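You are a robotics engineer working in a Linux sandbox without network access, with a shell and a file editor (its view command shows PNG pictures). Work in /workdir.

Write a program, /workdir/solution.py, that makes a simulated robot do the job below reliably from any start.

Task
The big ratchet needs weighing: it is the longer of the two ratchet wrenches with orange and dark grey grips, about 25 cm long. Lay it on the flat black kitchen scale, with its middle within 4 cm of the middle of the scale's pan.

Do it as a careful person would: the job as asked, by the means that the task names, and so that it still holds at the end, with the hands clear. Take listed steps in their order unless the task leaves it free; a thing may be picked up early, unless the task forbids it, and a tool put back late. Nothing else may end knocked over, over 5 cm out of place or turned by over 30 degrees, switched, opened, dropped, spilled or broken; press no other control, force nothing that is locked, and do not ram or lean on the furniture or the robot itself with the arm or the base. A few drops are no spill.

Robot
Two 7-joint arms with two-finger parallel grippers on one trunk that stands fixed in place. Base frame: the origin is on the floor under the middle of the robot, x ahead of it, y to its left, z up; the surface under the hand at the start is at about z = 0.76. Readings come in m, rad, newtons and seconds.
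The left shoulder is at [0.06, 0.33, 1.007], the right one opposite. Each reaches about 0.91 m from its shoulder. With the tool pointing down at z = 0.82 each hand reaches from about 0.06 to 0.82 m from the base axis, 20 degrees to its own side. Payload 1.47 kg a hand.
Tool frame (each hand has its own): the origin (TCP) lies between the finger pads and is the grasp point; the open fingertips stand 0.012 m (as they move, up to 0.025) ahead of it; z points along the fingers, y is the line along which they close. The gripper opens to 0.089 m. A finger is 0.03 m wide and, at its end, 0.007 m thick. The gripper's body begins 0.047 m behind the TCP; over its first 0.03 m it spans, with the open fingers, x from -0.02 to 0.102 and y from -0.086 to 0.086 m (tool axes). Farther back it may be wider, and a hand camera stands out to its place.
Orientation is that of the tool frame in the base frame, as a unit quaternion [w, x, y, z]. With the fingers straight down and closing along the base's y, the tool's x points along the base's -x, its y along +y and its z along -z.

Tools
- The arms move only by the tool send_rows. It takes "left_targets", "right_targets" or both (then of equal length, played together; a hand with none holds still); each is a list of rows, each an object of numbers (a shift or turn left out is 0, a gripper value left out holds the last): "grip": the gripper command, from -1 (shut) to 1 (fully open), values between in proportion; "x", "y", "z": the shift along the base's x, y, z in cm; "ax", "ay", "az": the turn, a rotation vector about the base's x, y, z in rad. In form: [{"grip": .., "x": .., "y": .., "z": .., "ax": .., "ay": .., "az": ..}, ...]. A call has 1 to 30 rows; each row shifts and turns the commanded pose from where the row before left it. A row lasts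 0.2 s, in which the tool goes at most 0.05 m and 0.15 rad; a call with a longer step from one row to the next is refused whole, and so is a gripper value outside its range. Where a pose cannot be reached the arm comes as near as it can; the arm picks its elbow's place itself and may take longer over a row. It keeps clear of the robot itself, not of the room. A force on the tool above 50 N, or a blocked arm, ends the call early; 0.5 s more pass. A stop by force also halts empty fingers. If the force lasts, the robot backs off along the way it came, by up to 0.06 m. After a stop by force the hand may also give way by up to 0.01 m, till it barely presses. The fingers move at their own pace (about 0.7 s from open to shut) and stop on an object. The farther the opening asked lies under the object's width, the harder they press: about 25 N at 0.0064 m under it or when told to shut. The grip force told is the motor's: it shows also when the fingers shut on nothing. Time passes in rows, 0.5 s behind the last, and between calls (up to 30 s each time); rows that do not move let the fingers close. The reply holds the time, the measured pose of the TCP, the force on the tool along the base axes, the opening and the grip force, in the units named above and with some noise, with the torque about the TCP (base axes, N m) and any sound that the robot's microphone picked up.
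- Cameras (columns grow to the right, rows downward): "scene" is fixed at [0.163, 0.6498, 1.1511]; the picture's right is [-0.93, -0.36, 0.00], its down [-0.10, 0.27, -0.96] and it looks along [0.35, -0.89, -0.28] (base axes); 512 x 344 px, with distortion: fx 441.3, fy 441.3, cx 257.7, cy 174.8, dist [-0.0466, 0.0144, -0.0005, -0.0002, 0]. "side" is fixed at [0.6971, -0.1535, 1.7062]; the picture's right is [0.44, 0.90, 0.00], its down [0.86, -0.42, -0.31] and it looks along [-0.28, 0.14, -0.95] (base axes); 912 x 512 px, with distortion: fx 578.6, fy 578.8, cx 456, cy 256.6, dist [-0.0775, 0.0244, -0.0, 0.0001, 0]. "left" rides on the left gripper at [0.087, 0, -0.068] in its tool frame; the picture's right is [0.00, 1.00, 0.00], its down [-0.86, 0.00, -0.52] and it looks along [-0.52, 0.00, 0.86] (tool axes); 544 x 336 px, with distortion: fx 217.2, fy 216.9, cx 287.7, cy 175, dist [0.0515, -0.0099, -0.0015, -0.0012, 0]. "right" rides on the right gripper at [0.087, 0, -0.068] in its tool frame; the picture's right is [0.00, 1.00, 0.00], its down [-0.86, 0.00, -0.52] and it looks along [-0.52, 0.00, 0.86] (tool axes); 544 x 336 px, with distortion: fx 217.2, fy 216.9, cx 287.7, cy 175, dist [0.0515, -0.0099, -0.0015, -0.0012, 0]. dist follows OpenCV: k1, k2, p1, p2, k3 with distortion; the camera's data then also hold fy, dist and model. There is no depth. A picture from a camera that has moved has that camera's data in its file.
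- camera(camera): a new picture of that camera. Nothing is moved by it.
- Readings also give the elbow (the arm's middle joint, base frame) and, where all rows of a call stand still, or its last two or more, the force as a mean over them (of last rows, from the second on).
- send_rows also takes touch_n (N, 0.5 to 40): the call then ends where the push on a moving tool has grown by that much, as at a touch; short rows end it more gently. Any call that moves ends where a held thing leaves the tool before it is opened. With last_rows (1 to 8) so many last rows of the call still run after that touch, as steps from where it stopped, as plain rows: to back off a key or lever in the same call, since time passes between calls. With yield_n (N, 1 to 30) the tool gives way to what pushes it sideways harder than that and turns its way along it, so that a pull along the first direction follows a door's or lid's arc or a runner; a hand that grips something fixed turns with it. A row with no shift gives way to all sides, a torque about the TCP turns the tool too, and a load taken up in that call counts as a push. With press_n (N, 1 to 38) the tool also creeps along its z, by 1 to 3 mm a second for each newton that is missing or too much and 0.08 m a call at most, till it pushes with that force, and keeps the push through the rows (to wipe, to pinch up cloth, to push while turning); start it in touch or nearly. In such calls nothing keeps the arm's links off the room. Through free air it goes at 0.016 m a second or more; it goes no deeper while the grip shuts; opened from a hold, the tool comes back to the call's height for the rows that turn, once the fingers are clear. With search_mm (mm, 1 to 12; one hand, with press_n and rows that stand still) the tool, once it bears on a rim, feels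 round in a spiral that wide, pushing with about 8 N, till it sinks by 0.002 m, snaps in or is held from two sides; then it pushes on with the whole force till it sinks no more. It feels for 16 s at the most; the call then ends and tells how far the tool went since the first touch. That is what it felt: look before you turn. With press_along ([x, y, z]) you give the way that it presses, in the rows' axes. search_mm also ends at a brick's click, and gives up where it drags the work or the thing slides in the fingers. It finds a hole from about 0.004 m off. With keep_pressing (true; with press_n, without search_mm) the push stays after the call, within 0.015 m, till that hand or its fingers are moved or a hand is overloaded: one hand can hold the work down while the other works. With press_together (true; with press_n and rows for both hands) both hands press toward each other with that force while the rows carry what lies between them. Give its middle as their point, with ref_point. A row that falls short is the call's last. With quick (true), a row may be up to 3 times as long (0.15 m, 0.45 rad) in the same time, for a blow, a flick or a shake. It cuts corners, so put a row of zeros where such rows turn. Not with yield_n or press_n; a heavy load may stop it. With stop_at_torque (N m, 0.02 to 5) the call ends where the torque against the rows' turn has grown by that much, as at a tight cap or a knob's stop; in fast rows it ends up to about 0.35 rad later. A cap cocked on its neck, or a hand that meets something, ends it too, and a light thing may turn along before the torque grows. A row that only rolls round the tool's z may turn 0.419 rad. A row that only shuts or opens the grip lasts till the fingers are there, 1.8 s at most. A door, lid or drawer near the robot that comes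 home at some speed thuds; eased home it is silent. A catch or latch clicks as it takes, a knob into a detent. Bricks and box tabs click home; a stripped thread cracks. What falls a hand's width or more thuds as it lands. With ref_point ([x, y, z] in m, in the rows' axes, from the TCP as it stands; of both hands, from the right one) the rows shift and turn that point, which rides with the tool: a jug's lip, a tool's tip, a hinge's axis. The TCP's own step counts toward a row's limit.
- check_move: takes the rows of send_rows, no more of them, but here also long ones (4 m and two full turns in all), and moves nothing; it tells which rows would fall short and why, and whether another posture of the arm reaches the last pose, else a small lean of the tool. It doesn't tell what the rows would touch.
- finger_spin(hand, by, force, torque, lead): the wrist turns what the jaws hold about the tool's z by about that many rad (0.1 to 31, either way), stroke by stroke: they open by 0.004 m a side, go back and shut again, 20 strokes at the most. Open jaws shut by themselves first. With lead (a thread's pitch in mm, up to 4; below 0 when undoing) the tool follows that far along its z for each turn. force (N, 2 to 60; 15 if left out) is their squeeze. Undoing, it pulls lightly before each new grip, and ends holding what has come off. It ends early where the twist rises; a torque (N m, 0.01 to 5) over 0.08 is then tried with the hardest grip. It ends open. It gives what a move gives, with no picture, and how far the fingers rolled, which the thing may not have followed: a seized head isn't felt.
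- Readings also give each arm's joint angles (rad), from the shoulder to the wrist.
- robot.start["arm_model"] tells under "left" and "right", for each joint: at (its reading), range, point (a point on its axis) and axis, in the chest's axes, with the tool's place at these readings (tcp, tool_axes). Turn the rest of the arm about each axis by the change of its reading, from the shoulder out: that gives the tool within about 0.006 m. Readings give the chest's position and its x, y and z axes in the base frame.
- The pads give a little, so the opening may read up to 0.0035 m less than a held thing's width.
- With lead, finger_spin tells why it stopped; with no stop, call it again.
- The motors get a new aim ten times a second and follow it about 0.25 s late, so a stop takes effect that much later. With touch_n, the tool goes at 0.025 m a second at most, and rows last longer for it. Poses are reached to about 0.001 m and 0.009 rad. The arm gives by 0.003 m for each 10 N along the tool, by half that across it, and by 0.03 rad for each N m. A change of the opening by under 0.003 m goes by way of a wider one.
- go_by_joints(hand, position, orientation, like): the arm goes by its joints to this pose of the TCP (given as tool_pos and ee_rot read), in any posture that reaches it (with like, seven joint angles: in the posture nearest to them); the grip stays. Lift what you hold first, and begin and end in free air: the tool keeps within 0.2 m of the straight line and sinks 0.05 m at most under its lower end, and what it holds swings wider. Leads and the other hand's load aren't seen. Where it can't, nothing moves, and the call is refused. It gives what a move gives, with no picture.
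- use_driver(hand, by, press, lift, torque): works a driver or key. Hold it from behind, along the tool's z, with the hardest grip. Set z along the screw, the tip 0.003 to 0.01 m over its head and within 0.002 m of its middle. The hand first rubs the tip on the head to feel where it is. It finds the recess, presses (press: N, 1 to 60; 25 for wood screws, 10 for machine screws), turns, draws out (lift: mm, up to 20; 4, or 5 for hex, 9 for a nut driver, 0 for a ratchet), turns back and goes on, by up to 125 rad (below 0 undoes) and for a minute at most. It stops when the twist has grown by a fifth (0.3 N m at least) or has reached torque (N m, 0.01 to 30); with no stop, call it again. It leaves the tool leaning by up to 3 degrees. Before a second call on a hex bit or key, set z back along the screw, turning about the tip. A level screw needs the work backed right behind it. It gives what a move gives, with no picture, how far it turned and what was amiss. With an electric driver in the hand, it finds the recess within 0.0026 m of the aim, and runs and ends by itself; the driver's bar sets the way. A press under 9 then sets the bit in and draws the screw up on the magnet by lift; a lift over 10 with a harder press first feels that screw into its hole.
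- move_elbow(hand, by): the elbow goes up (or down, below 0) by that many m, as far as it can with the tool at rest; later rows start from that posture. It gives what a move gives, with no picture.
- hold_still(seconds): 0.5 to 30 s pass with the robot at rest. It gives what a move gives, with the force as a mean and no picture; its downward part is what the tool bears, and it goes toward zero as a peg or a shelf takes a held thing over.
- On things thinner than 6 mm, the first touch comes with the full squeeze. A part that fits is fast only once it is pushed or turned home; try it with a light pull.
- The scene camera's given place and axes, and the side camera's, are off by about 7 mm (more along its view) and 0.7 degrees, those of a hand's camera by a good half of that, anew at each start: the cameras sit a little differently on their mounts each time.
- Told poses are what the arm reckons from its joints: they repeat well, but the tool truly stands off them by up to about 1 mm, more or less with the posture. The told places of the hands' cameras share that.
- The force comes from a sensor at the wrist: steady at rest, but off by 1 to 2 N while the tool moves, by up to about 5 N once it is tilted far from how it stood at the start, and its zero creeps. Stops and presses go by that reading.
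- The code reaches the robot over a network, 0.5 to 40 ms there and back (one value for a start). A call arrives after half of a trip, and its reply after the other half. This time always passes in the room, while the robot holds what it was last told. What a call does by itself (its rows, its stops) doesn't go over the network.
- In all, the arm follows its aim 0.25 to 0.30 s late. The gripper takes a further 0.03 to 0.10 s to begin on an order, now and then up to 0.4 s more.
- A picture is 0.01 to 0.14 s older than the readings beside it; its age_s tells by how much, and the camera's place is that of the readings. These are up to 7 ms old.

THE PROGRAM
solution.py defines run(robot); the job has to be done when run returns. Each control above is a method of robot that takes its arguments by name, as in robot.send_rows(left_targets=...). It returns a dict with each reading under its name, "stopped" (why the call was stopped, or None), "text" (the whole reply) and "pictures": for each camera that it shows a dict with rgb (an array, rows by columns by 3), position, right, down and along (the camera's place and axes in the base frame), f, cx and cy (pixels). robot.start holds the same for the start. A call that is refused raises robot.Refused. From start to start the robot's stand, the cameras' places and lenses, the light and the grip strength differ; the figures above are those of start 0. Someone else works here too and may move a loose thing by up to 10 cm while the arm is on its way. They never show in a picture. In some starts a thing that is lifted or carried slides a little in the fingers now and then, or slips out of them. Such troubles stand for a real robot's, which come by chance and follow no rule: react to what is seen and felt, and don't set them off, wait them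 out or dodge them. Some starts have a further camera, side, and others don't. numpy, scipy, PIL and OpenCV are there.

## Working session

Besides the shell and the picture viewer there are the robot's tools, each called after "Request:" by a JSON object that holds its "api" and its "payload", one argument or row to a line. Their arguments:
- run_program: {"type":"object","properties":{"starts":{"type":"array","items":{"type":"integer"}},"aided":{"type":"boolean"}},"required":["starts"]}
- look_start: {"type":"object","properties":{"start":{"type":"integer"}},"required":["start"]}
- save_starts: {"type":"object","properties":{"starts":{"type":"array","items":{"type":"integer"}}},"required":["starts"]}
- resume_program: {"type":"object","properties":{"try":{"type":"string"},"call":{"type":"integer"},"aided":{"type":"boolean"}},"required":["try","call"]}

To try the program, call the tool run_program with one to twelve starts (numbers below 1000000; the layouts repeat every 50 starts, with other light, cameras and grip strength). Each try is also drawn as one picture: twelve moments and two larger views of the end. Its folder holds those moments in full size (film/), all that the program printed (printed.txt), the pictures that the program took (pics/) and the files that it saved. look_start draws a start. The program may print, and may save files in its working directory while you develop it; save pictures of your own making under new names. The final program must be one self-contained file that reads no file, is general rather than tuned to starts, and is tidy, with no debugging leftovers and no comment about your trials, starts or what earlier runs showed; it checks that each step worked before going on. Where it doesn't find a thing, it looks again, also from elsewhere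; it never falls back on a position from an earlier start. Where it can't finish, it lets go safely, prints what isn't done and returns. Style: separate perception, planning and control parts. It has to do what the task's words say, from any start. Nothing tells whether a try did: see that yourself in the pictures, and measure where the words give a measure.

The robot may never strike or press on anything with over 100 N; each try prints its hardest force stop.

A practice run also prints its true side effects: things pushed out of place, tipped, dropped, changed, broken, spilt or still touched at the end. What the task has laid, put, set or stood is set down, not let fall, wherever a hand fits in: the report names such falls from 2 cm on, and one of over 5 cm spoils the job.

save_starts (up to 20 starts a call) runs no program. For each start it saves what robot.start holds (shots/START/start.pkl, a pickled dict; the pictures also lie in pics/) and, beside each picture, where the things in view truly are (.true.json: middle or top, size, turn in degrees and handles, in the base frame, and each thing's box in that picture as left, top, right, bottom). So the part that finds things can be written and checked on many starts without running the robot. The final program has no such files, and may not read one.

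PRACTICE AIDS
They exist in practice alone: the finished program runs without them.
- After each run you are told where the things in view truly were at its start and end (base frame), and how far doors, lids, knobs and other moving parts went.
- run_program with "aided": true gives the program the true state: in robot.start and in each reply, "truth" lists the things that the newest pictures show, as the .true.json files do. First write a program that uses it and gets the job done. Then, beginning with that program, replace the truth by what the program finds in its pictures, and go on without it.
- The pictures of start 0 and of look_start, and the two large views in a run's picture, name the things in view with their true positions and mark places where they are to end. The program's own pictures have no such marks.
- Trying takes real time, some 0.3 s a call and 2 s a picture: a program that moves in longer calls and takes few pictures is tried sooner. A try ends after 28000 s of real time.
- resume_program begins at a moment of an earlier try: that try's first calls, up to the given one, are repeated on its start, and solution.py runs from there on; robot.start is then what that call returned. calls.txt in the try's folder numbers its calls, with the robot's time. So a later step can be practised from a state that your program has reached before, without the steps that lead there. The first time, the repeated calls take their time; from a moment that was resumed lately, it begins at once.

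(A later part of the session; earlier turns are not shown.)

View /workdir/dev/z.png

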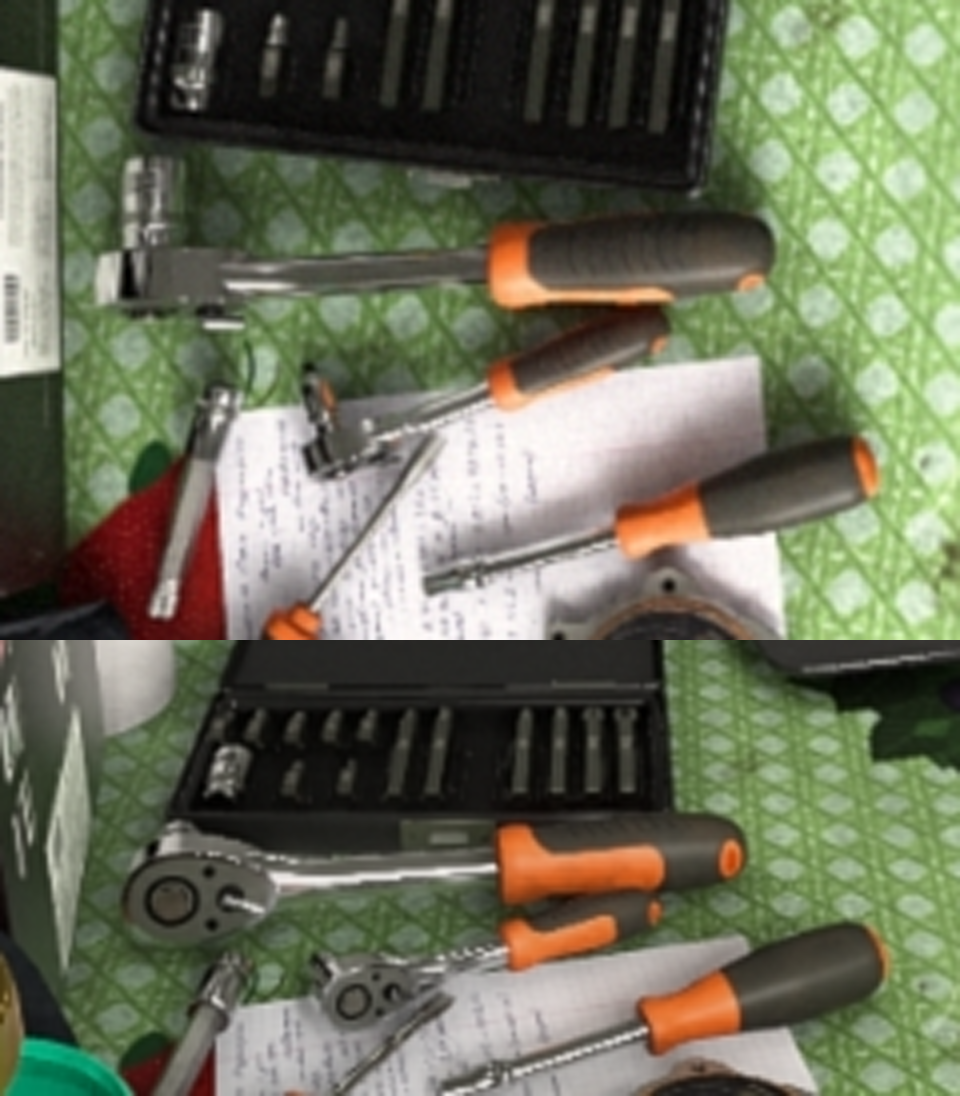

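Request:
{"api": "run_program", "payload": {
  "starts": [0],
  "aided": true
}}

```text
start 0: the program ran to its end; ended at 13 s after 15 calls; force stops 0; side effects: none; picture: runs/002_start0/film.png
truly, at the start (base frame, m): big ratchet middle [0.663, 0.056, 0.778], turned 177.0 degrees; kitchen scale pan top [0.388, -0.16, 0.778], turned -90.0 degrees; bit case catch middle [0.606, -0.205, 0.785], turned to -0.0 degrees (shut 0.0, open 25.0); kitchen scale middle [0.37, -0.16, 0.769], turned -90.0 degrees; spinner handle middle [0.585, 0.156, 0.772], turned 100.0 degrees; kitchen scale tare button middle [0.284, -0.215, 0.779], slid to -0.0 (shut 0.0, open 0.002); bit case lid middle [0.632, -0.148, 0.772], turned to 180.0 degrees (shut 0.0, open 180.0); long spline bit middle [0.568, -0.022, 0.774], turned -102.0 degrees; long spline bit middle [0.583, -0.025, 0.774], turned -102.0 degrees; worn sealing ring middle [0.592, 0.222, 0.769], turned -90.0 degrees; reducer cover middle [0.596, 0.221, 0.766], turned -90.0 degrees; small ratchet middle [0.649, 0.104, 0.771], turned -164.0 degrees; long hex bit middle [0.598, -0.027, 0.774], turned -102.0 degrees; long hex bit middle [0.614, -0.031, 0.774], turned -102.0 degrees; small socket middle [0.667, 0.169, 0.766], turned 100.0 degrees; cover bolt middle [0.75, -0.336, 0.818], turned -90.0 degrees
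truly, at the end (base frame, m): big ratchet middle [0.663, 0.056, 0.778], turned 177.0 degrees; kitchen scale pan top [0.388, -0.16, 0.778], turned -90.0 degrees; kitchen scale middle [0.37, -0.16, 0.769], turned -90.0 degrees; kitchen scale tare button middle [0.284, -0.215, 0.779], slid to -0.0 (shut 0.0, open 0.002); bit case catch middle [0.606, -0.205, 0.785], turned to -0.0 degrees (shut 0.0, open 25.0); long spline bit middle [0.568, -0.022, 0.774], turned -102.0 degrees; long spline bit middle [0.583, -0.025, 0.774], turned -102.0 degrees; bit case lid middle [0.632, -0.148, 0.772], turned to 180.0 degrees (shut 0.0, open 180.0); long hex bit middle [0.598, -0.027, 0.774], turned -102.0 degrees; long hex bit middle [0.614, -0.031, 0.774], turned -102.0 degrees; long star bit middle [0.651, -0.039, 0.774], turned -102.0 degrees; bit case middle [0.656, -0.034, 0.77], turned -102.0 degrees; long star bit middle [0.668, -0.042, 0.774], turned -102.0 degrees; loose bolt middle [0.537, -0.537, 0.768], turned 68.0 degrees; short hex bit middle [0.681, -0.069, 0.774], turned -102.0 degrees; loose bolt middle [0.53, -0.563, 0.768], turned -21.0 degrees
truly, parts that move: bit case catch turns from 0 (shut) to 25 (open) degrees: -0 at the start, -0 to -0 on the way, -0 at the end; kitchen scale tare button slides from 0 (shut) to 2 (open) mm: -0 at the start, -0 to -0 on the way, -0 at the end; bit case lid turns from 0 (shut) to 180 (open) degrees: 180 at the start, 180 to 180 on the way, 180 at the end; small ratchet reverse lever turns from -25 (shut) to 25 (open) degrees: 25 at the start, 25 to 25 on the way, 25 at the end; big ratchet reverse lever turns from -25 (shut) to 25 (open) degrees: 25 at the start, 25 to 25 on the way, 25 at the end; small ratchet release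 button slides from 0 (shut) to 3 (open) mm: -0 at the start, -0 to -0 on the way, -0 at the end
, -0.001]
left_wrist_force: [0.3, 0.1, 0.0]
left_ft_torque: [-0.01, 0.03, 0.01]
left_width: 0.0888
left_grasp_force: 0.1
left_joint angles: [0.531, 1.073, -0.012, 0.506, 0.143, 1.785, -2.606]
left_elbow: [0.304, 0.188, 1.101]
right_tool_pos: [0.3502, -0.4195, 1.0495]
right_ee_rot: [0.001, 0.0, 1.0, 0.0]
right_wrist_force: [-0.1, 0.0, 0.0]
right_ft_torque: [0.0, 0.0, 0.0]
right_width: 0.0888
right_grasp_force: 0.0
right_joint angles: [1.072, -1.117, -0.78, 2.276, -0.702, 1.773, -2.648]
right_elbow: [-0.026, -0.5649, 1.1688]
left joints allow a turn about the tool's z of: [0.524, -5.76]
chest position: [-0.0001, -0.0, 1.0069]
chest axes: [[1.0, -0.0001, 0.0], [0.0001, 1.0, 0.0], [0.0, 0.0, 1.0]]
dict_keys(['stopped', 'text', 'taken', 'truth', 'pictures']) taken
time_s: 11.3
left_tool_pos: [0.4008, -0.159, 0.9809]
left_ee_rot: [-0.216, -0.004, 0.976, 0.001]
left_wrist_force: [-0.2, 0.3, -0.1]
left_ft_torque: [-0.02, -0.05, 0.02]
left_width: 0.0888
left_grasp_force: 0.2
left_joint angles: [0.798, 0.759, 0.058, 0.916, 0.286, 1.758, -2.278]
left_elbow: [0.2248, 0.156, 1.184]
right_tool_pos: [0.3503, -0.4195, 1.0495]
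right_ee_rot: [0.001, 0.001, 1.0, 0.0]
right_wrist_force: [-0.3, -0.6, 0.1]
right_ft_torque: [0.09, -0.04, 0.0]
right_width: 0.0888
right_grasp_force: 0.0
right_joint angles: [1.072, -1.117, -0.78, 2.276, -0.702, 1.773, -2.648]
right_elbow: [-0.026, -0.5649, 1.1688]
left joints allow a turn about the tool's z of: [0.873, -5.585]
chest position: [-0.0, 0.0001, 1.0069]
chest axes: [[1.0, 0.0, -0.0001], [0.0, 1.0, -0.0001], [0.0001, 0.0001, 1.0]]
dict_keys(['stopped', 'text', 'taken', 'truth', 'pictures']) taken
time_s: 12.8
left_tool_pos: [0.3799, -0.1609, 0.9499]
left_ee_rot: [-0.003, 0.0, 1.0, -0.002]
left_wrist_force: [-0.3, -0.2, -0.2]
left_ft_torque: [0.03, -0.05, 0.01]
left_width: 0.0888
left_grasp_force: 0.1
left_joint angles: [0.997, 0.405, -0.007, 1.557, 0.009, 1.18, -2.155]
left_elbow: [0.1491, 0.1932, 1.256]
right_tool_pos: [0.3501, -0.4196, 1.0495]
right_ee_rot: [0.001, 0.001, 1.0, 0.0]
right_wrist_force: [-0.4, -0.5, 0.2]
right_ft_torque: [0.07, -0.05, 0.0]
right_width: 0.0888
right_grasp_force: 0.0
right_joint angles: [1.072, -1.117, -0.78, 2.276, -0.702, 1.773, -2.648]
right_elbow: [-0.026, -0.5649, 1.1688]
left joints allow a turn about the tool's z of: [0.873, -5.76]
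chest position: [-0.0001, -0.0, 1.0069]
chest axes: [[1.0, 0.0, 0.0], [0.0, 1.0, 0.0], [0.0, 0.0, 1.0]]
dict_keys(['stopped', 'text', 'taken', 'truth', 'pictures']) taken
```

```bash
cd /workdir; ls -R runs/002_start0 | head -60; head -c 3500 runs/002_start0/printed.txt; cat runs/002_start0/calls.txt; grep -n "left_tool_pos\|left_ee_rot\|left_joint" runs/002_start0/printed.txt
```

```text
runs/002_start0:
calls.txt
explore.pkl
film
film.png
pics
printed.txt
solution.py

runs/002_start0/film:
00_0s.png
01_0s.png
02_6s.png
03_6s.png
04_6s.png
05_6s.png
06_11s.png
07_11s.png
08_11s.png
09_11s.png
10_13s.png
11_13s.png

runs/002_start0/pics:
000_left.json
000_left.png
000_right.json
000_right.png
000_scene.json
000_scene.png
000_side.json
000_side.png
003_left.json
003_left.png
005_left.json
005_left.png
008_left.json
008_left.png
010_left.json
010_left.png
012_left.json
012_left.png
015_left.json
015_left.png
017_left.json
017_left.png
dict_keys(['stopped', 'text', 'time_s', 'left_tool_pos', 'left_ee_rot', 'left_wrist_force', 'left_ft_torque', 'left_width', 'left_grasp_force', 'left_joint angles', 'left_elbow', 'right_tool_pos', 'right_ee_rot', 'right_wrist_force', 'right_ft_torque', 'right_width', 'right_grasp_force', 'right_joint angles', 'right_elbow', 'chest position', 'chest axes', 'truth', 'pictures', 'arm_model'])
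['Refused', 'start']
time_s: 2.0
left_tool_pos: [0.4496, 0.1092, 1.0296]
left_ee_rot: [0.0, 0.001, 1.0, 0.0]
left_wrist_force: [-0.3, 0.1, 0.1]
left_ft_torque: [0.0, -0.06, 0.0]
left_width: 0.0888
left_grasp_force: 0.0
left_joint angles: [0.562, -0.105, -0.045, 1.976, -0.005, 1.269, -2.623]
left_elbow: [0.0798, 0.3198, 1.3041]
right_tool_pos: [0.3492, -0.4195, 1.0497]
right_ee_rot: [0.002, 0.0, 1.0, 0.001]
right_wrist_force: [-0.1, -0.1, -0.2]
right_ft_torque: [0.03, 0.0, 0.0]
right_width: 0.0888
right_grasp_force: 0.2
right_joint angles: [1.068, -1.122, -0.777, 2.279, -0.702, 1.773, -2.649]
right_elbow: [-0.0271, -0.565, 1.1679]
right joints allow a turn about the tool's z of: [6.283, -1.047]
chest position: [-0.0001, 0.0001, 1.0069]
chest axes: [[1.0, -0.0001, 0.0], [0.0001, 1.0, -0.0001], [0.0, 0.0001, 1.0]]
dict_keys(['stopped', 'text', 'time_s', 'left_tool_pos', 'left_ee_rot', 'left_wrist_force', 'left_ft_torque', 'left_width', 'left_grasp_force', 'left_joint angles', 'left_elbow', 'right_tool_pos', 'right_ee_rot', 'right_wrist_force', 'right_ft_torque', 'right_width', 'right_grasp_force', 'right_joint angles', 'right_elbow', "right joints allow a turn about the tool's z of", 'chest position', 'chest axes', 'truth', 'pictures']) dict_keys([])
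time_s: 3.3
left_tool_pos: [0.5507, 0.0557, 0.981]
left_ee_rot: [-0.175, -0.001, 0.985, 0.001]
left_wrist_force: [0.0, 0.2, -0.3]
left_ft_torque: [-0.02, 0.02, 0.01]
left_width: 0.0888
left_grasp_force: 0.0
left_joint angles: [0.469, 0.63, -0.045, 1.096, 0.171, 1.737, -2.71]
left_elbow: [0.2531, 0.235, 1.2127]
right_tool_pos: [0.3501, -0.4195, 1.0494]
right_ee_rot: [0.001, 0.0, 1.0, 0.0]
right_wrist_force: [-0.5, -0.6, 0.2]
right_ft_torque: [0.08, -0.07, 0.0]
right_width: 0.0888
right_grasp_force: 0.0
right_joint angles: [1.072, -1.117, -0.778, 2.276, -0.703, 1.773, -2.648]
right_elbow: [-0.026, -0.5649, 1.1688]
left joints allow a turn about the tool's z of: [0.349, -6.109]
chest position: [-0.0001, -0.0, 1.0069]
chest axes: [[1.0, 0.0001, 0.0], [-0.0001, 1.0, 0.0], [0.0, 0.0, 1.0]]
dict_keys(['stopped', 'text', 'taken', 'truth', 'pictures']) taken
time_s: 4.7
left_tool_pos: [0.6193, 0.0571, 0.9183]
left_ee_rot: [-0.173, -0.001, 0.985, 0.0]
left_wrist_force: [0.2, 0.2, -0.5]
left_ft_torque: [-0.02, 0.05, 0.02]
left_width: 0.0888
left_grasp_force: 0.1
left_joint angles: [0.401, 1.098, -0.023, 0.466, 0.157, 1.899, -2.726]
left_elbow: [0.323, 0.22, 1.0939]
right_tool_pos: [0.3503, -0.4194, 1.0494]
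right_ee_rot: [0.001, 0.0, 1.0, 0.0]
right_wrist_force: [-0.2, -0.5, 0.1]
right_ft_torque: [0.06, -0.04, 0.0]
right_width: 0.0888
right_grasp_force: 0.0
right_joint angles: [1.072, -1.119, -0.78, 2.276, -0.702, 1.773, -2.648]
right_elbow: [-0.026, -0.5649, 1.1688]
left joints allow a turn about the tool's z of: [0.349, -5.934]
chest position: [-0.0, -0.0, 1.0069]
chest axes: [[1.0, 0.0, -0.0001], [0.0, 1.0, 0.0], [0.0001, 0.0, 1.0]]
dict_keys(['stopped', 'text', 'taken', 'truth', 'pictures']) taken
time_s: 6.0
left_tool_pos: [0.6197, 0.0553, 0.8816]
left_ee_rot: [0.001, 0.001, 1.0, 0.001]
left_wrist_force: [-0.2, 0.01 2.0 s send_rows
2 3.3 s send_rows
3 3.4 s camera
4 4.7 s send_rows
5 4.7 s camera
6 6.0 s send_rows
7 6.0 s camera
8 7.3 s send_rows
9 7.3 s camera
10 9.1 s send_rows
11 9.1 s camera
12 11.3 s send_rows
13 11.3 s camera
14 12.8 s send_rows
15 12.9 s camera
1:dict_keys(['stopped', 'text', 'time_s', 'left_tool_pos', 'left_ee_rot', 'left_wrist_force', 'left_ft_torque', 'left_width', 'left_grasp_force', 'left_joint angles', 'left_elbow', 'right_tool_pos', 'right_ee_rot', 'right_wrist_force', 'right_ft_torque', 'right_width', 'right_grasp_force', 'right_joint angles', 'right_elbow', 'chest position', 'chest axes', 'truth', 'pictures', 'arm_model'])
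4:left_tool_pos: [0.4496, 0.1092, 1.0296]
5:left_ee_rot: [0.0, 0.001, 1.0, 0.0]
10:left_joint angles: [0.562, -0.105, -0.045, 1.976, -0.005, 1.269, -2.623]
23:dict_keys(['stopped', 'text', 'time_s', 'left_tool_pos', 'left_ee_rot', 'left_wrist_force', 'left_ft_torque', 'left_width', 'left_grasp_force', 'left_joint angles', 'left_elbow', 'right_tool_pos', 'right_ee_rot', 'right_wrist_force', 'right_ft_torque', 'right_width', 'right_grasp_force', 'right_joint angles', 'right_elbow', "right joints allow a turn about the tool's z of", 'chest position', 'chest axes', 'truth', 'pictures']) dict_keys([])
25:left_tool_pos: [0.5507, 0.0557, 0.981]
26:left_ee_rot: [-0.175, -0.001, 0.985, 0.001]
31:left_joint angles: [0.469, 0.63, -0.045, 1.096, 0.171, 1.737, -2.71]
46:left_tool_pos: [0.6193, 0.0571, 0.9183]
47:left_ee_rot: [-0.173, -0.001, 0.985, 0.0]
52:left_joint angles: [0.401, 1.098, -0.023, 0.466, 0.157, 1.899, -2.726]
67:left_tool_pos: [0.6197, 0.0553, 0.8816]
68:left_ee_rot: [0.001, 0.001, 1.0, 0.001]
73:left_joint angles: [0.559, 0.602, -0.134, 1.457, 0.084, 1.087, -2.735]
88:left_tool_pos: [0.5997, 0.1357, 0.9196]
89:left_ee_rot: [-0.13, 0.001, 0.992, -0.001]
94:left_joint angles: [0.389, 0.614, -0.113, 1.295, 0.141, 1.485, -2.885]
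109:left_tool_pos: [0.6002, -0.0238, 0.9196]
110:left_ee_rot: [-0.13, 0.002, 0.992, -0.001]
115:left_joint angles: [0.531, 1.073, -0.012, 0.506, 0.143, 1.785, -2.606]
130:left_tool_pos: [0.4008, -0.159, 0.9809]
131:left_ee_rot: [-0.216, -0.004, 0.976, 0.001]
136:left_joint angles: [0.798, 0.759, 0.058, 0.916, 0.286, 1.758, -2.278]
151:left_tool_pos: [0.3799, -0.1609, 0.9499]
152:left_ee_rot: [-0.003, 0.0, 1.0, -0.002]
157:left_joint angles: [0.997, 0.405, -0.007, 1.557, 0.009, 1.18, -2.155]
```

View /workdir/runs/002_start0/film.png

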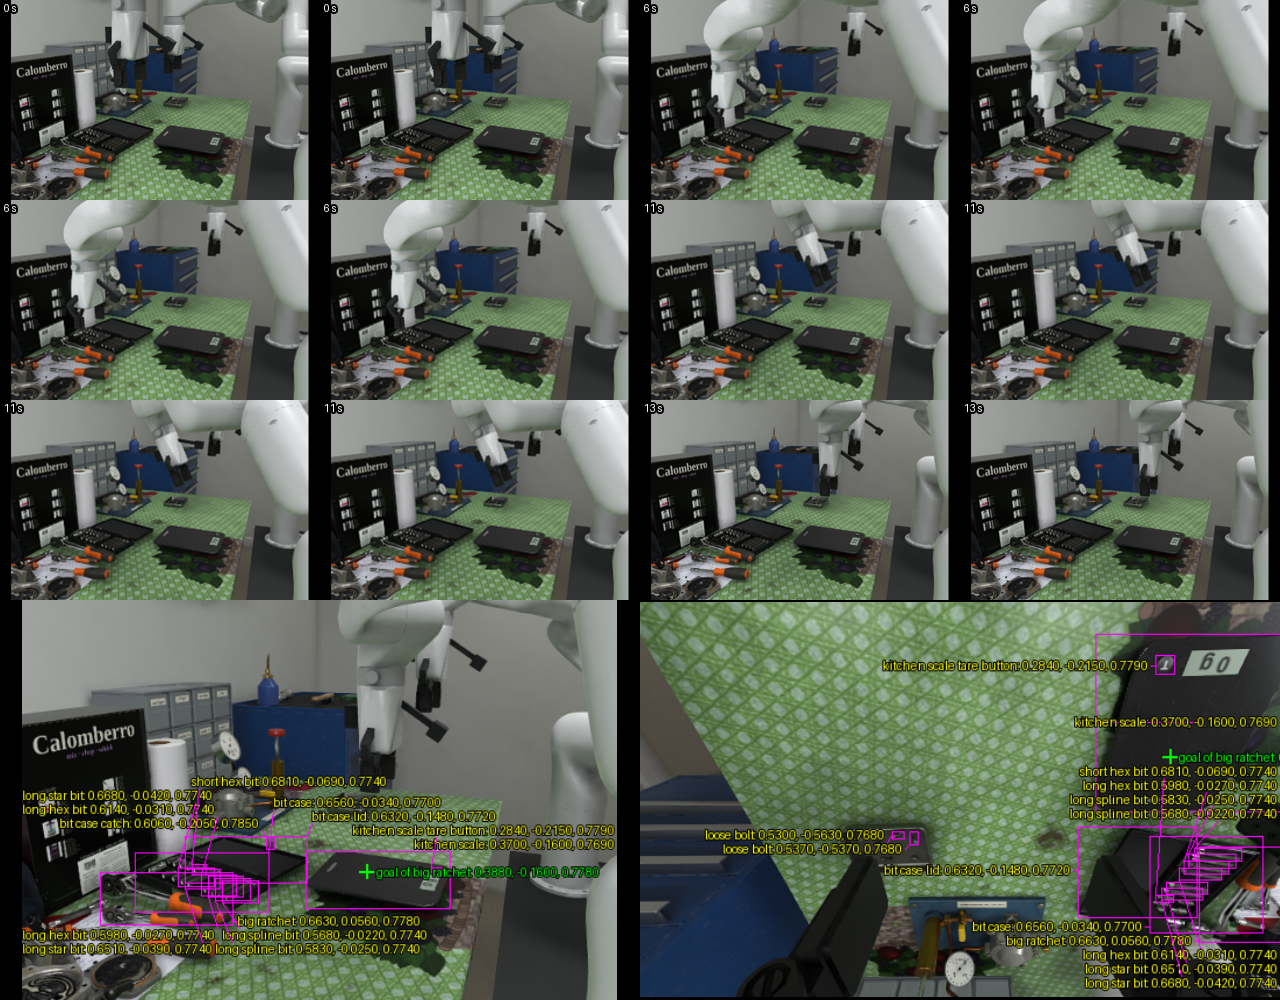

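```bash
cd /workdir; python3 -c "
import cv2,numpy as np,pickle
P=pickle.load(open('runs/002_start0/explore.pkl','rb'))
ims=[cv2.resize(p['rgb'][:,:,::-1],None,fx=1.5,fy=1.5,interpolation=cv2.INTER_CUBIC) for p in P]
ims=[ims[i] for i in (0,1,2,3,4,5)]
cv2.imwrite('dev/z.png',np.vstack([np.hstack(ims[i:i+2]) for i in (0,2,4)]))
print({k:v for k,v in P[1].items() if k!='rgb'})
"
```

```text
{'position': array([0.5618, 0.0576, 1.0114]), 'right': array([-0.0016,  1.    ,  0.0011]), 'down': array([0.9811, 0.0013, 0.1937]), 'along': array([ 0.1937,  0.0014, -0.9811]), 'f': 217.2, 'cx': 287.7, 'cy': 175.0, 'fy': 216.9, 'dist': array([ 0.0515, -0.0099, -0.0015, -0.0012,  0.    ]), 'model': 'radial', 'age_s': 0.071}
```

View /workdir/dev/z.png

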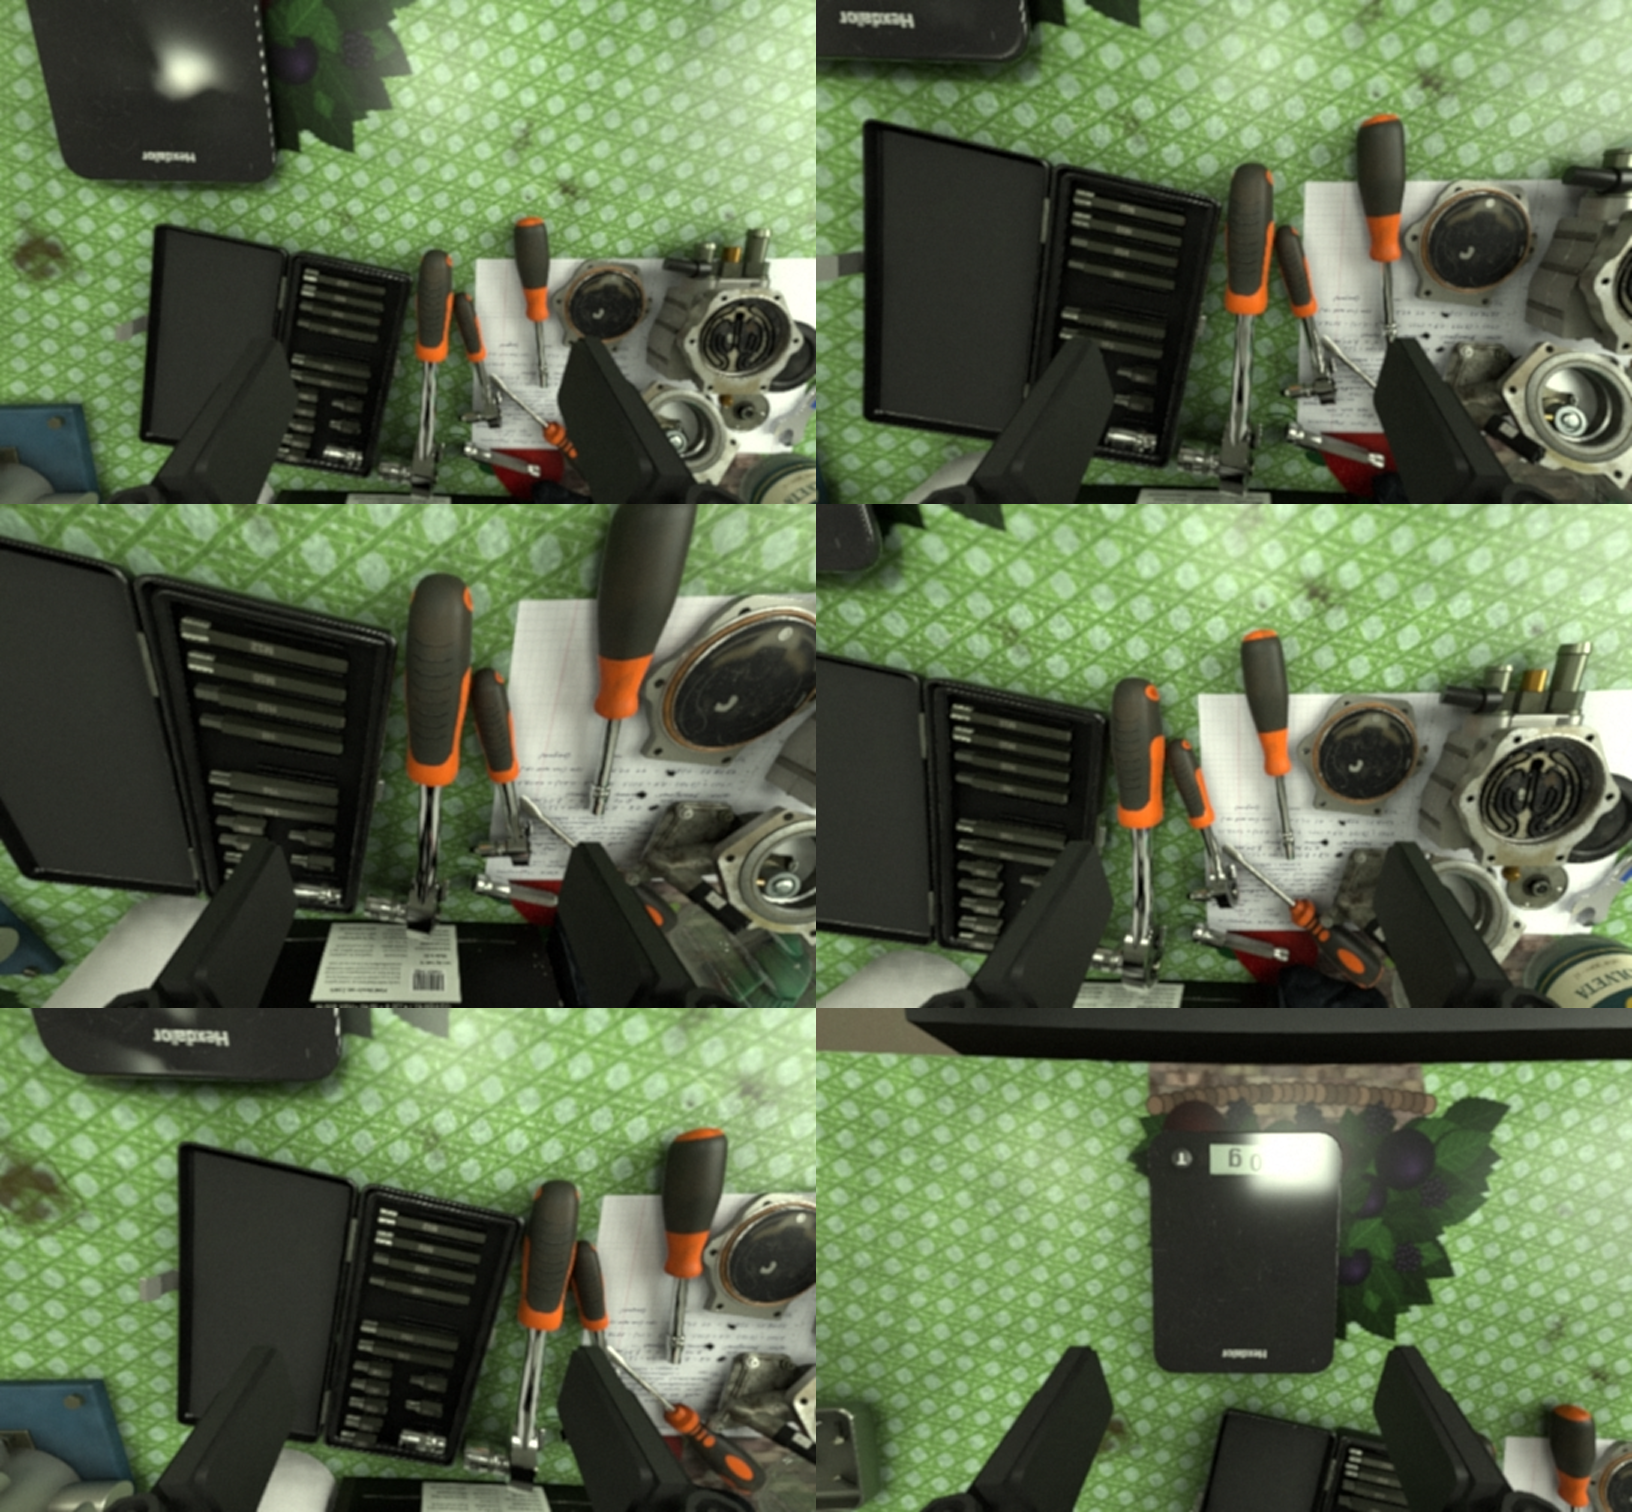

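```bash
cd /workdir; cat > dev/geo.py <<'E'
import cv2,numpy as np,pickle
def project(p,X):
    X=np.asarray(X,float)-p['position']
    x=X@p['right']; y=X@p['down']; z=np.maximum(X@p['along'],1e-6)
    x=x/z;y=y/z
    k1,k2,p1,p2,k3=p.get('dist',np.zeros(5))
    r2=x*x+y*y; g=1+r2*(k1+r2*(k2+r2*k3))
    u=p['cx']+p['f']*(x*g+2*p1*x*y+p2*(r2+2*x*x))
    v=p['cy']+p.get('fy',p['f'])*(y*g+p1*(r2+2*y*y)+2*p2*x*y)
    u=np.where(r2>3,-100,u)
    return u,v
def top(p,x0,x1,y0,y1,z,res,grid=None):
    xs=np.arange(x0,x1,res); ys=np.arange(y0,y1,res)
    X=np.stack(list(np.meshgrid(xs,ys,indexing='ij'))+[np.full((len(xs),len(ys)),z)],-1)
    u,v=project(p,X)
    im=cv2.remap(np.ascontiguousarray(p['rgb'][:,:,::-1]),u.astype('f4'),v.astype('f4'),cv2.INTER_CUBIC)
    if grid:
        for x in np.arange(np.ceil(x0/grid)*grid,x1,grid):
            r=int(round((x-x0)/res)); cv2.line(im,(0,r),(12,r),(255,255,0)); cv2.putText(im,'%.2f'%x,(14,r+4),0,0.35,(255,255,0))
            for y in np.arange(np.ceil(y0/grid)*grid,y1,grid): cv2.circle(im,(int(round((y-y0)/res)),r),1,(255,0,255),-1)
        for y in np.arange(np.ceil(y0/grid)*grid,y1,grid):
            c=int(round((y-y0)/res)); cv2.line(im,(c,0),(c,12),(255,255,0)); cv2.putText(im,'%.2f'%y,(c-14,24),0,0.35,(255,255,0))
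    return im
E
cd dev; python3 -c "
from geo import *
P=pickle.load(open('../runs/002_start0/explore.pkl','rb'))
a=[top(P[i],0.50,0.82,-0.02,0.14,0.778,0.0004,0.02) for i in (1,2,3,4)]
cv2.imwrite('z.png',np.hstack(a))
"
```

```text
(no output)
```

View /workdir/dev/z.png

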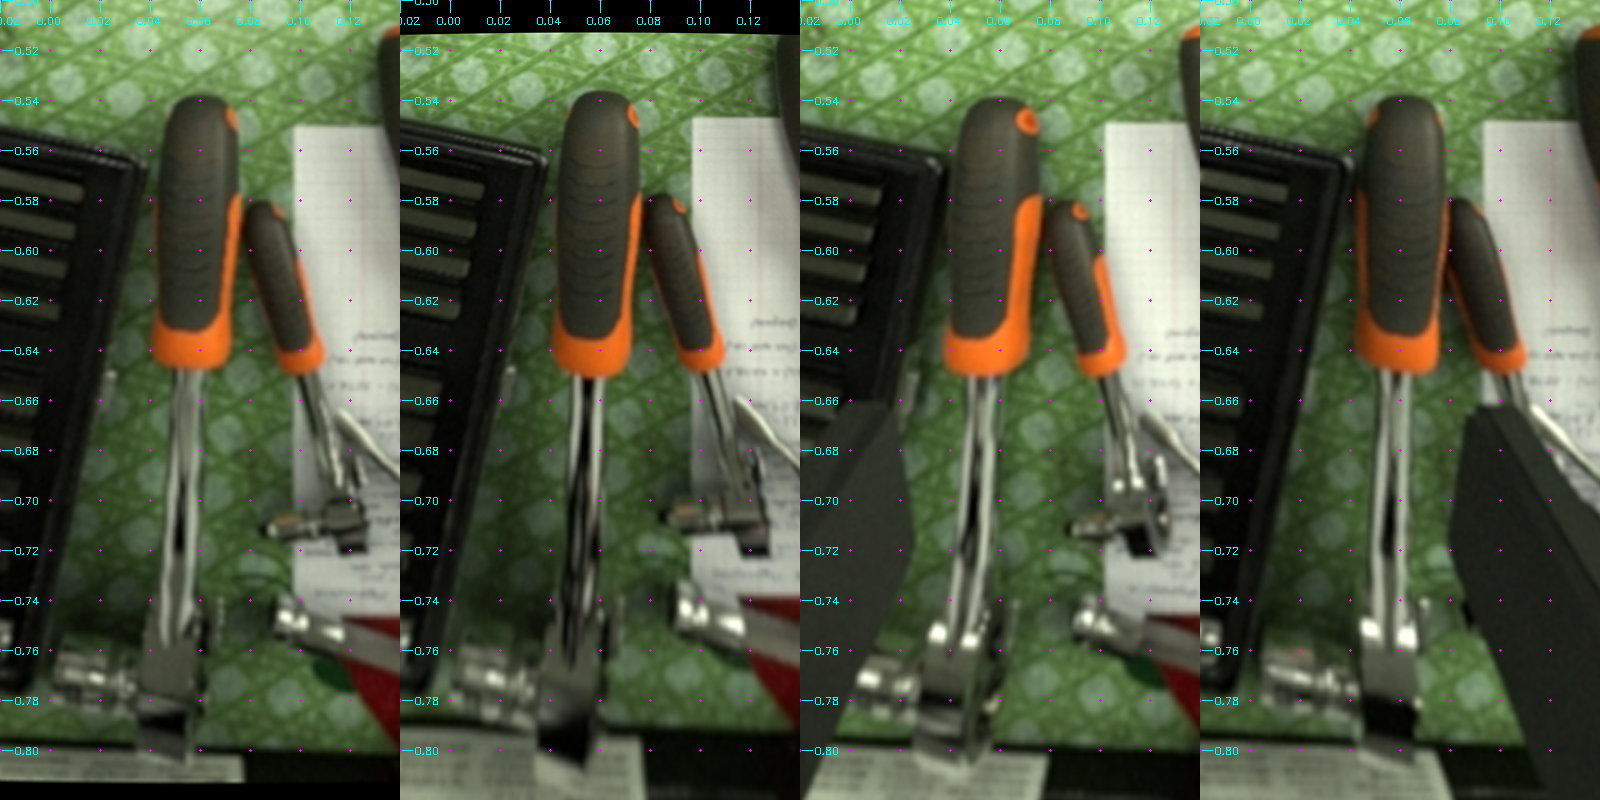

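```bash
cd /workdir; cat > solution.py <<'E'
import numpy as np, pickle
from scipy.spatial.transform import Rotation as R

def rot(q): return R.from_quat([q[1],q[2],q[3],q[0]])
DOWN=R.from_matrix([[-1,0,0],[0,1,0],[0,0,-1]])
def ori(yaw,pitch=0,roll=0): return R.from_euler('z',yaw,degrees=True)*R.from_euler('y',pitch,degrees=True)*R.from_euler('x',roll,degrees=True)*DOWN
class B:
    def __init__(s,robot): s.r=robot; s.st=robot.start; s.T={}; s.pics=[]; s.tr(robot.start)
    def tr(s,r):
        for t in r.get('truth',[]):
            o=s.T.get(t['name'])
            if t['name'] in('big ratchet','kitchen scale','small ratchet','spinner handle','bit case') and (o is None or (o['centre'],o['yaw'],o['tilt'])!=(t['centre'],t['yaw'],t['tilt'])): print('   TRUTH',t['name'],t['centre'],t['yaw'],t['tilt'])
            s.T[t['name']]=t
    def goto(s,hand,p,Rm,grip=None,v=0.03,tag='',**kw):
        st=s.st
        p0=np.array(st[hand+'_tool_pos']); R0=rot(st[hand+'_ee_rot'])
        d=np.array(p)-p0; rv=(Rm*R0.inv()).as_rotvec()
        n=int(max(1,np.ceil(np.linalg.norm(d)/v),np.ceil(np.linalg.norm(rv)/0.1)))
        row=dict(x=d[0]*100/n,y=d[1]*100/n,z=d[2]*100/n,ax=rv[0]/n,ay=rv[1]/n,az=rv[2]/n)
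        if grip is not None: row['grip']=grip
        s.st=s.r.send_rows(**{hand+'_targets':[row]*n+[{'x':0}]*2},**kw)
        s.show(hand,tag)
    def grip(s,hand,g,tag=''):
        s.st=s.r.send_rows(**{hand+'_targets':[{'grip':g}]+[{'x':0}]*2}); s.show(hand,tag)
    def show(s,hand,tag):
        st=s.st
        print(tag,st['time_s'],st[hand+'_tool_pos'],'F',st[hand+'_wrist_force'],'T',st[hand+'_ft_torque'],'w',st[hand+'_width'],st[hand+'_grasp_force'],'stop',st['stopped'],[l for l in st['text'].split('\n') if not l.startswith(('left_','right_','chest','time_s'))])
        s.tr(st)
    def pic(s,c,tag):
        r=s.r.camera(camera=c); s.tr(r); p=r['pictures'][c]; p['tag']=tag; p['cam']=c; p['truth']=r.get('truth'); p['st']={k:v for k,v in s.st.items() if k not in('pictures','truth')}; s.pics.append(p)
def run(robot):
    b=B(robot)
    s=b.T['kitchen scale pan']['top']
    b.goto('right',[0.40,s[1]-0.30,1.0],ori(0,15,25),tag='park')
    b.pic('right','scale')
    c=b.T['big ratchet']['centre']
    b.goto('left',[0.56,c[1],0.98],ori(0,10),tag='over'); b.pic('left','over')
    for k in range(3):
        t=b.T['big ratchet']; c=np.array(t['centre']); yaw=(t['yaw']+360)%360-180; u=np.array([np.cos(np.radians(yaw)),np.sin(np.radians(yaw)),0])
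        g=c+0.03*u
        b.goto('left',[g[0],g[1],0.84],ori(yaw),grip=-0.15,tag='pre'); b.pic('left','pre')
        if np.linalg.norm(np.array(b.T['big ratchet']['centre'])-c)<0.003: break
    b.st=robot.hold_still(seconds=0.6); b.show('left','tare')
    b.goto('left',[g[0],g[1],0.789],ori(yaw),tag='down',touch_n=6); b.pic('left','down')
    b.grip('left',-1,'shut'); b.pic('left','shut')
    b.goto('left',[g[0],g[1],0.83],ori(yaw),v=0.01,tag='lift'); b.pic('left','lift')
    b.st=robot.hold_still(seconds=1); b.show('left','weigh')
    b.goto('left',[0.45,g[1],0.835],ori(yaw),v=0.02,tag='back'); b.pic('left','back'); b.pic('right','back')
    s=b.T['kitchen scale pan']['top']
    yaw=-30; u=np.array([np.cos(np.radians(yaw)),np.sin(np.radians(yaw)),0])
    g=np.array(s)+[-0.012,0.010,0]+0.03*u
    b.goto('left',[g[0],g[1],0.835],ori(yaw),v=0.02,tag='above'); b.pic('left','above'); b.pic('right','above')
    b.st=robot.hold_still(seconds=1); b.show('left','weigh')
    b.goto('left',[g[0],g[1],0.803],ori(yaw),v=0.003,tag='set',touch_n=3); b.pic('left','set'); b.pic('right','set')
    b.st=robot.hold_still(seconds=1); b.show('left','weigh')
    b.grip('left',-0.1,'open'); b.pic('left','open')
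    b.goto('left',[g[0],g[1],0.90],ori(yaw),v=0.02,tag='up')
    b.goto('left',[s[0],s[1],0.96],ori(0,20),grip=1,v=0.02,tag='up'); b.pic('left','end'); b.pic('right','end')
    pickle.dump(b.pics,open('explore.pkl','wb'))
E
```

```text
(no output)
```

Request:
{"api": "run_program", "payload": {
  "starts": [0],
  "aided": true
}}

```text
start 0: the program ran to its end; ended at 35 s after 31 calls; force stops 0; side effects: none; picture: runs/003_start0/film.png
truly, at the start (base frame, m): big ratchet middle [0.663, 0.056, 0.778], turned 177.0 degrees; kitchen scale pan top [0.388, -0.16, 0.778], turned -90.0 degrees; bit case catch middle [0.606, -0.205, 0.785], turned to -0.0 degrees (shut 0.0, open 25.0); kitchen scale middle [0.37, -0.16, 0.769], turned -90.0 degrees; spinner handle middle [0.585, 0.156, 0.772], turned 100.0 degrees; kitchen scale tare button middle [0.284, -0.215, 0.779], slid to -0.0 (shut 0.0, open 0.002); bit case lid middle [0.632, -0.148, 0.772], turned to 180.0 degrees (shut 0.0, open 180.0); long spline bit middle [0.568, -0.022, 0.774], turned -102.0 degrees; long spline bit middle [0.583, -0.025, 0.774], turned -102.0 degrees; worn sealing ring middle [0.592, 0.222, 0.769], turned -90.0 degrees; reducer cover middle [0.596, 0.221, 0.766], turned -90.0 degrees; small ratchet middle [0.649, 0.104, 0.771], turned -164.0 degrees; long hex bit middle [0.598, -0.027, 0.774], turned -102.0 degrees; long hex bit middle [0.614, -0.031, 0.774], turned -102.0 degrees; small socket middle [0.667, 0.169, 0.766], turned 100.0 degrees; cover bolt middle [0.75, -0.336, 0.818], turned -90.0 degrees
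truly, at the end (base frame, m): big ratchet middle [0.376, -0.149, 0.796], turned 150.0 degrees; kitchen scale pan top [0.388, -0.16, 0.778], turned -90.0 degrees; big ratchet reverse lever middle [0.453, -0.178, 0.8], turned to 25.0 degrees (shut -25.0, open 25.0); big ratchet release button middle [0.474, -0.192, 0.801], slid to -0.0 (shut 0.0, open 0.003); big ratchet drive middle [0.46, -0.216, 0.796], turned to -0.0 degrees (shut 0.0, open 360.0); kitchen scale middle [0.37, -0.16, 0.769], turned -90.0 degrees; large socket middle [0.454, -0.227, 0.793], turned 150.0 degrees; kitchen scale tare button middle [0.284, -0.215, 0.779], slid to -0.0 (shut 0.0, open 0.002); loose bolt middle [0.537, -0.537, 0.768], turned 68.0 degrees; bit case catch middle [0.606, -0.205, 0.785], turned to -0.0 degrees (shut 0.0, open 25.0); loose bolt middle [0.53, -0.563, 0.768], turned -21.0 degrees; long spline bit middle [0.568, -0.022, 0.774], turned -102.0 degrees; long spline bit middle [0.583, -0.025, 0.774], turned -102.0 degrees; loose bolt middle [0.562, -0.573, 0.768], turned 13.0 degrees; loose bolt middle [0.586, -0.538, 0.768], turned -86.0 degrees; bit case lid middle [0.632, -0.148, 0.772], turned to 180.0 degrees (shut 0.0, open 180.0)
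truly, parts that move: bit case catch turns from 0 (shut) to 25 (open) degrees: -0 at the start, -0 to -0 on the way, -0 at the end; kitchen scale tare button slides from 0 (shut) to 2 (open) mm: -0 at the start, -0 to -0 on the way, -0 at the end; bit case lid turns from 0 (shut) to 180 (open) degrees: 180 at the start, 180 to 180 on the way, 180 at the end; small ratchet reverse lever turns from -25 (shut) to 25 (open) degrees: 25 at the start, 25 to 25 on the way, 25 at the end; big ratchet reverse lever turns from -25 (shut) to 25 (open) degrees: 25 at the start, 25 to 25 on the way, 25 at the end; big ratchet release button slides from 0 (shut) to 3 (open) mm: -0 at the start, -0 to -0 on the way, -0 at the end; big ratchet drive turns from 0 (shut) to 360 (open) degrees: 0 at the start, 0 to 0 on the way, -0 at the end; small ratchet drive turns from 0 (shut) to 360 (open) degrees: 0 at the start, 0 to 0 on the way, 0 at the end
.2 [0.693, 0.0544, 0.7892] F [0.0, 0.0, -0.1] T [0.02, -0.02, 0.02] w 0.038 0.0 stop None ["left joints allow a turn about the tool's z of: [0.349, -6.109]"]
shut 12.6 [0.6931, 0.0544, 0.7893] F [0.5, -0.1, -0.1] T [-0.01, -0.14, 0.04] w 0.016 24.9 stop None ["left joints allow a turn about the tool's z of: [0.349, -6.109]"]
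lift 14.6 [0.6934, 0.0548, 0.8296] F [-0.1, 0.2, -6.0] T [-0.02, -0.17, 0.0] w 0.016 24.3 stop None ["left joints allow a turn about the tool's z of: [0.349, -6.109]"]
   TRUTH big ratchet [0.663, 0.057, 0.819] 177.0 102
weigh 16.1 [0.6934, 0.0548, 0.8294] F [-0.2, 0.1, -5.9] T [0.01, -0.18, 0.0] w 0.016 25.3 stop None []
   TRUTH big ratchet [0.663, 0.057, 0.818] 177.0 102
back 19.7 [0.4496, 0.0551, 0.8339] F [-0.3, 0.5, -6.1] T [-0.05, -0.2, 0.01] w 0.016 24.8 stop None ["left joints allow a turn about the tool's z of: [0.524, -6.283]"]
   TRUTH big ratchet [0.419, 0.056, 0.823] 177.0 103
above 23.1 [0.4015, -0.1654, 0.8357] F [0.2, 0.0, -6.1] T [-0.06, -0.11, 0.0] w 0.016 25.1 stop None ["left joints allow a turn about the tool's z of: [0.873, -6.283]"]
   TRUTH big ratchet [0.375, -0.15, 0.824] 150.0 103
weigh 24.8 [0.4016, -0.1653, 0.8358] F [0.1, 0.3, -6.2] T [-0.1, -0.12, 0.0] w 0.016 24.7 stop None []
set 27.6 [0.4021, -0.1643, 0.8078] F [-0.1, 0.5, -4.6] T [-0.04, -0.03, 0.0] w 0.016 24.7 stop stopped in row 12 (left hand): the force on the tool changed by as much as was asked; the commanded pose now lies on the row's line, as far along as the tool got ["left joints allow a turn about the tool's z of: [0.873, -6.283]", "stopped in row 12 (left hand): the force on the tool changed by as much as was asked; the commanded pose now lies on the row's line, as far along as the tool got"]
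   TRUTH big ratchet [0.376, -0.149, 0.796] 150.0 103
weigh 29.3 [0.4022, -0.1646, 0.8079] F [0.0, 0.3, -5.6] T [-0.06, -0.09, 0.0] w 0.016 24.7 stop None []
   TRUTH big ratchet [0.376, -0.149, 0.797] 150.0 103
open 30.6 [0.4023, -0.1646, 0.8079] F [0.1, 0.0, -0.1] T [0.01, 0.01, 0.01] w 0.0404 0.1 stop None ["left joints allow a turn about the tool's z of: [0.873, -6.283]"]
   TRUTH big ratchet [0.376, -0.149, 0.796] 150.0 101
up 32.6 [0.4018, -0.1656, 0.8995] F [0.1, 0.1, 0.1] T [0.0, 0.0, 0.0] w 0.0404 0.1 stop None ["left joints allow a turn about the tool's z of: [0.524, -6.109]"]
up 35.0 [0.3877, -0.1606, 0.9603] F [0.1, 0.1, -0.3] T [-0.01, 0.03, 0.01] w 0.0888 0.0 stop None ["left joints allow a turn about the tool's z of: [0.873, -5.585]"]
```

```bash
cd /workdir; cat > dev/sheet.py <<'E'
import cv2,numpy as np,pickle,sys
P=pickle.load(open(sys.argv[1],'rb'))
cols=int(sys.argv[2]); sc=float(sys.argv[3])
idx=[int(x) for x in sys.argv[4:]] or range(len(P))
ims=[]
for i in idx:
    p=P[i]; im=cv2.resize(cv2.resize(np.ascontiguousarray(p['rgb'][:,:,::-1]),(544,336)),None,fx=sc,fy=sc,interpolation=cv2.INTER_CUBIC if sc>1 else cv2.INTER_AREA)
    cv2.putText(im,f"{i} {p.get('cam','')} {p.get('tag','')}",(4,16),0,0.55,(0,255,255),2); ims.append(im)
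while len(ims)%cols: ims.append(ims[0]*0)
cv2.imwrite('/workdir/dev/z.png',np.vstack([np.hstack(ims[i:i+cols]) for i in range(0,len(ims),cols)]))
E
python3 dev/sheet.py runs/003_start0/explore.pkl 3 1; head -8 runs/003_start0/printed.txt | cut -c1-150
```

```text
   TRUTH big ratchet [0.663, 0.056, 0.778] 177.0 101
   TRUTH kitchen scale [0.37, -0.16, 0.769] -90.0 0
   TRUTH spinner handle [0.585, 0.156, 0.772] 100.0 94
   TRUTH small ratchet [0.649, 0.104, 0.771] -164.0 101
park 2.6 [0.4, -0.4601, 0.9997] F [-0.4, -0.2, -0.2] T [0.03, -0.01, -0.04] w 0.0888 0.1 stop None ["right joints allow a turn about the tool's z of: 
over 4.6 [0.5599, 0.0561, 0.9796] F [0.1, 0.2, -0.2] T [-0.02, 0.02, 0.0] w 0.0888 0.0 stop None ["left joints allow a turn about the tool's z of: [0.
   TRUTH bit case [0.656, -0.034, 0.77] -102.0 0
pre 7.0 [0.6933, 0.0547, 0.8409] F [0.1, 0.2, 0.4] T [-0.02, 0.01, 0.0] w 0.038 0.1 stop None ["left joints allow a turn about the tool's z of: [0.349
```

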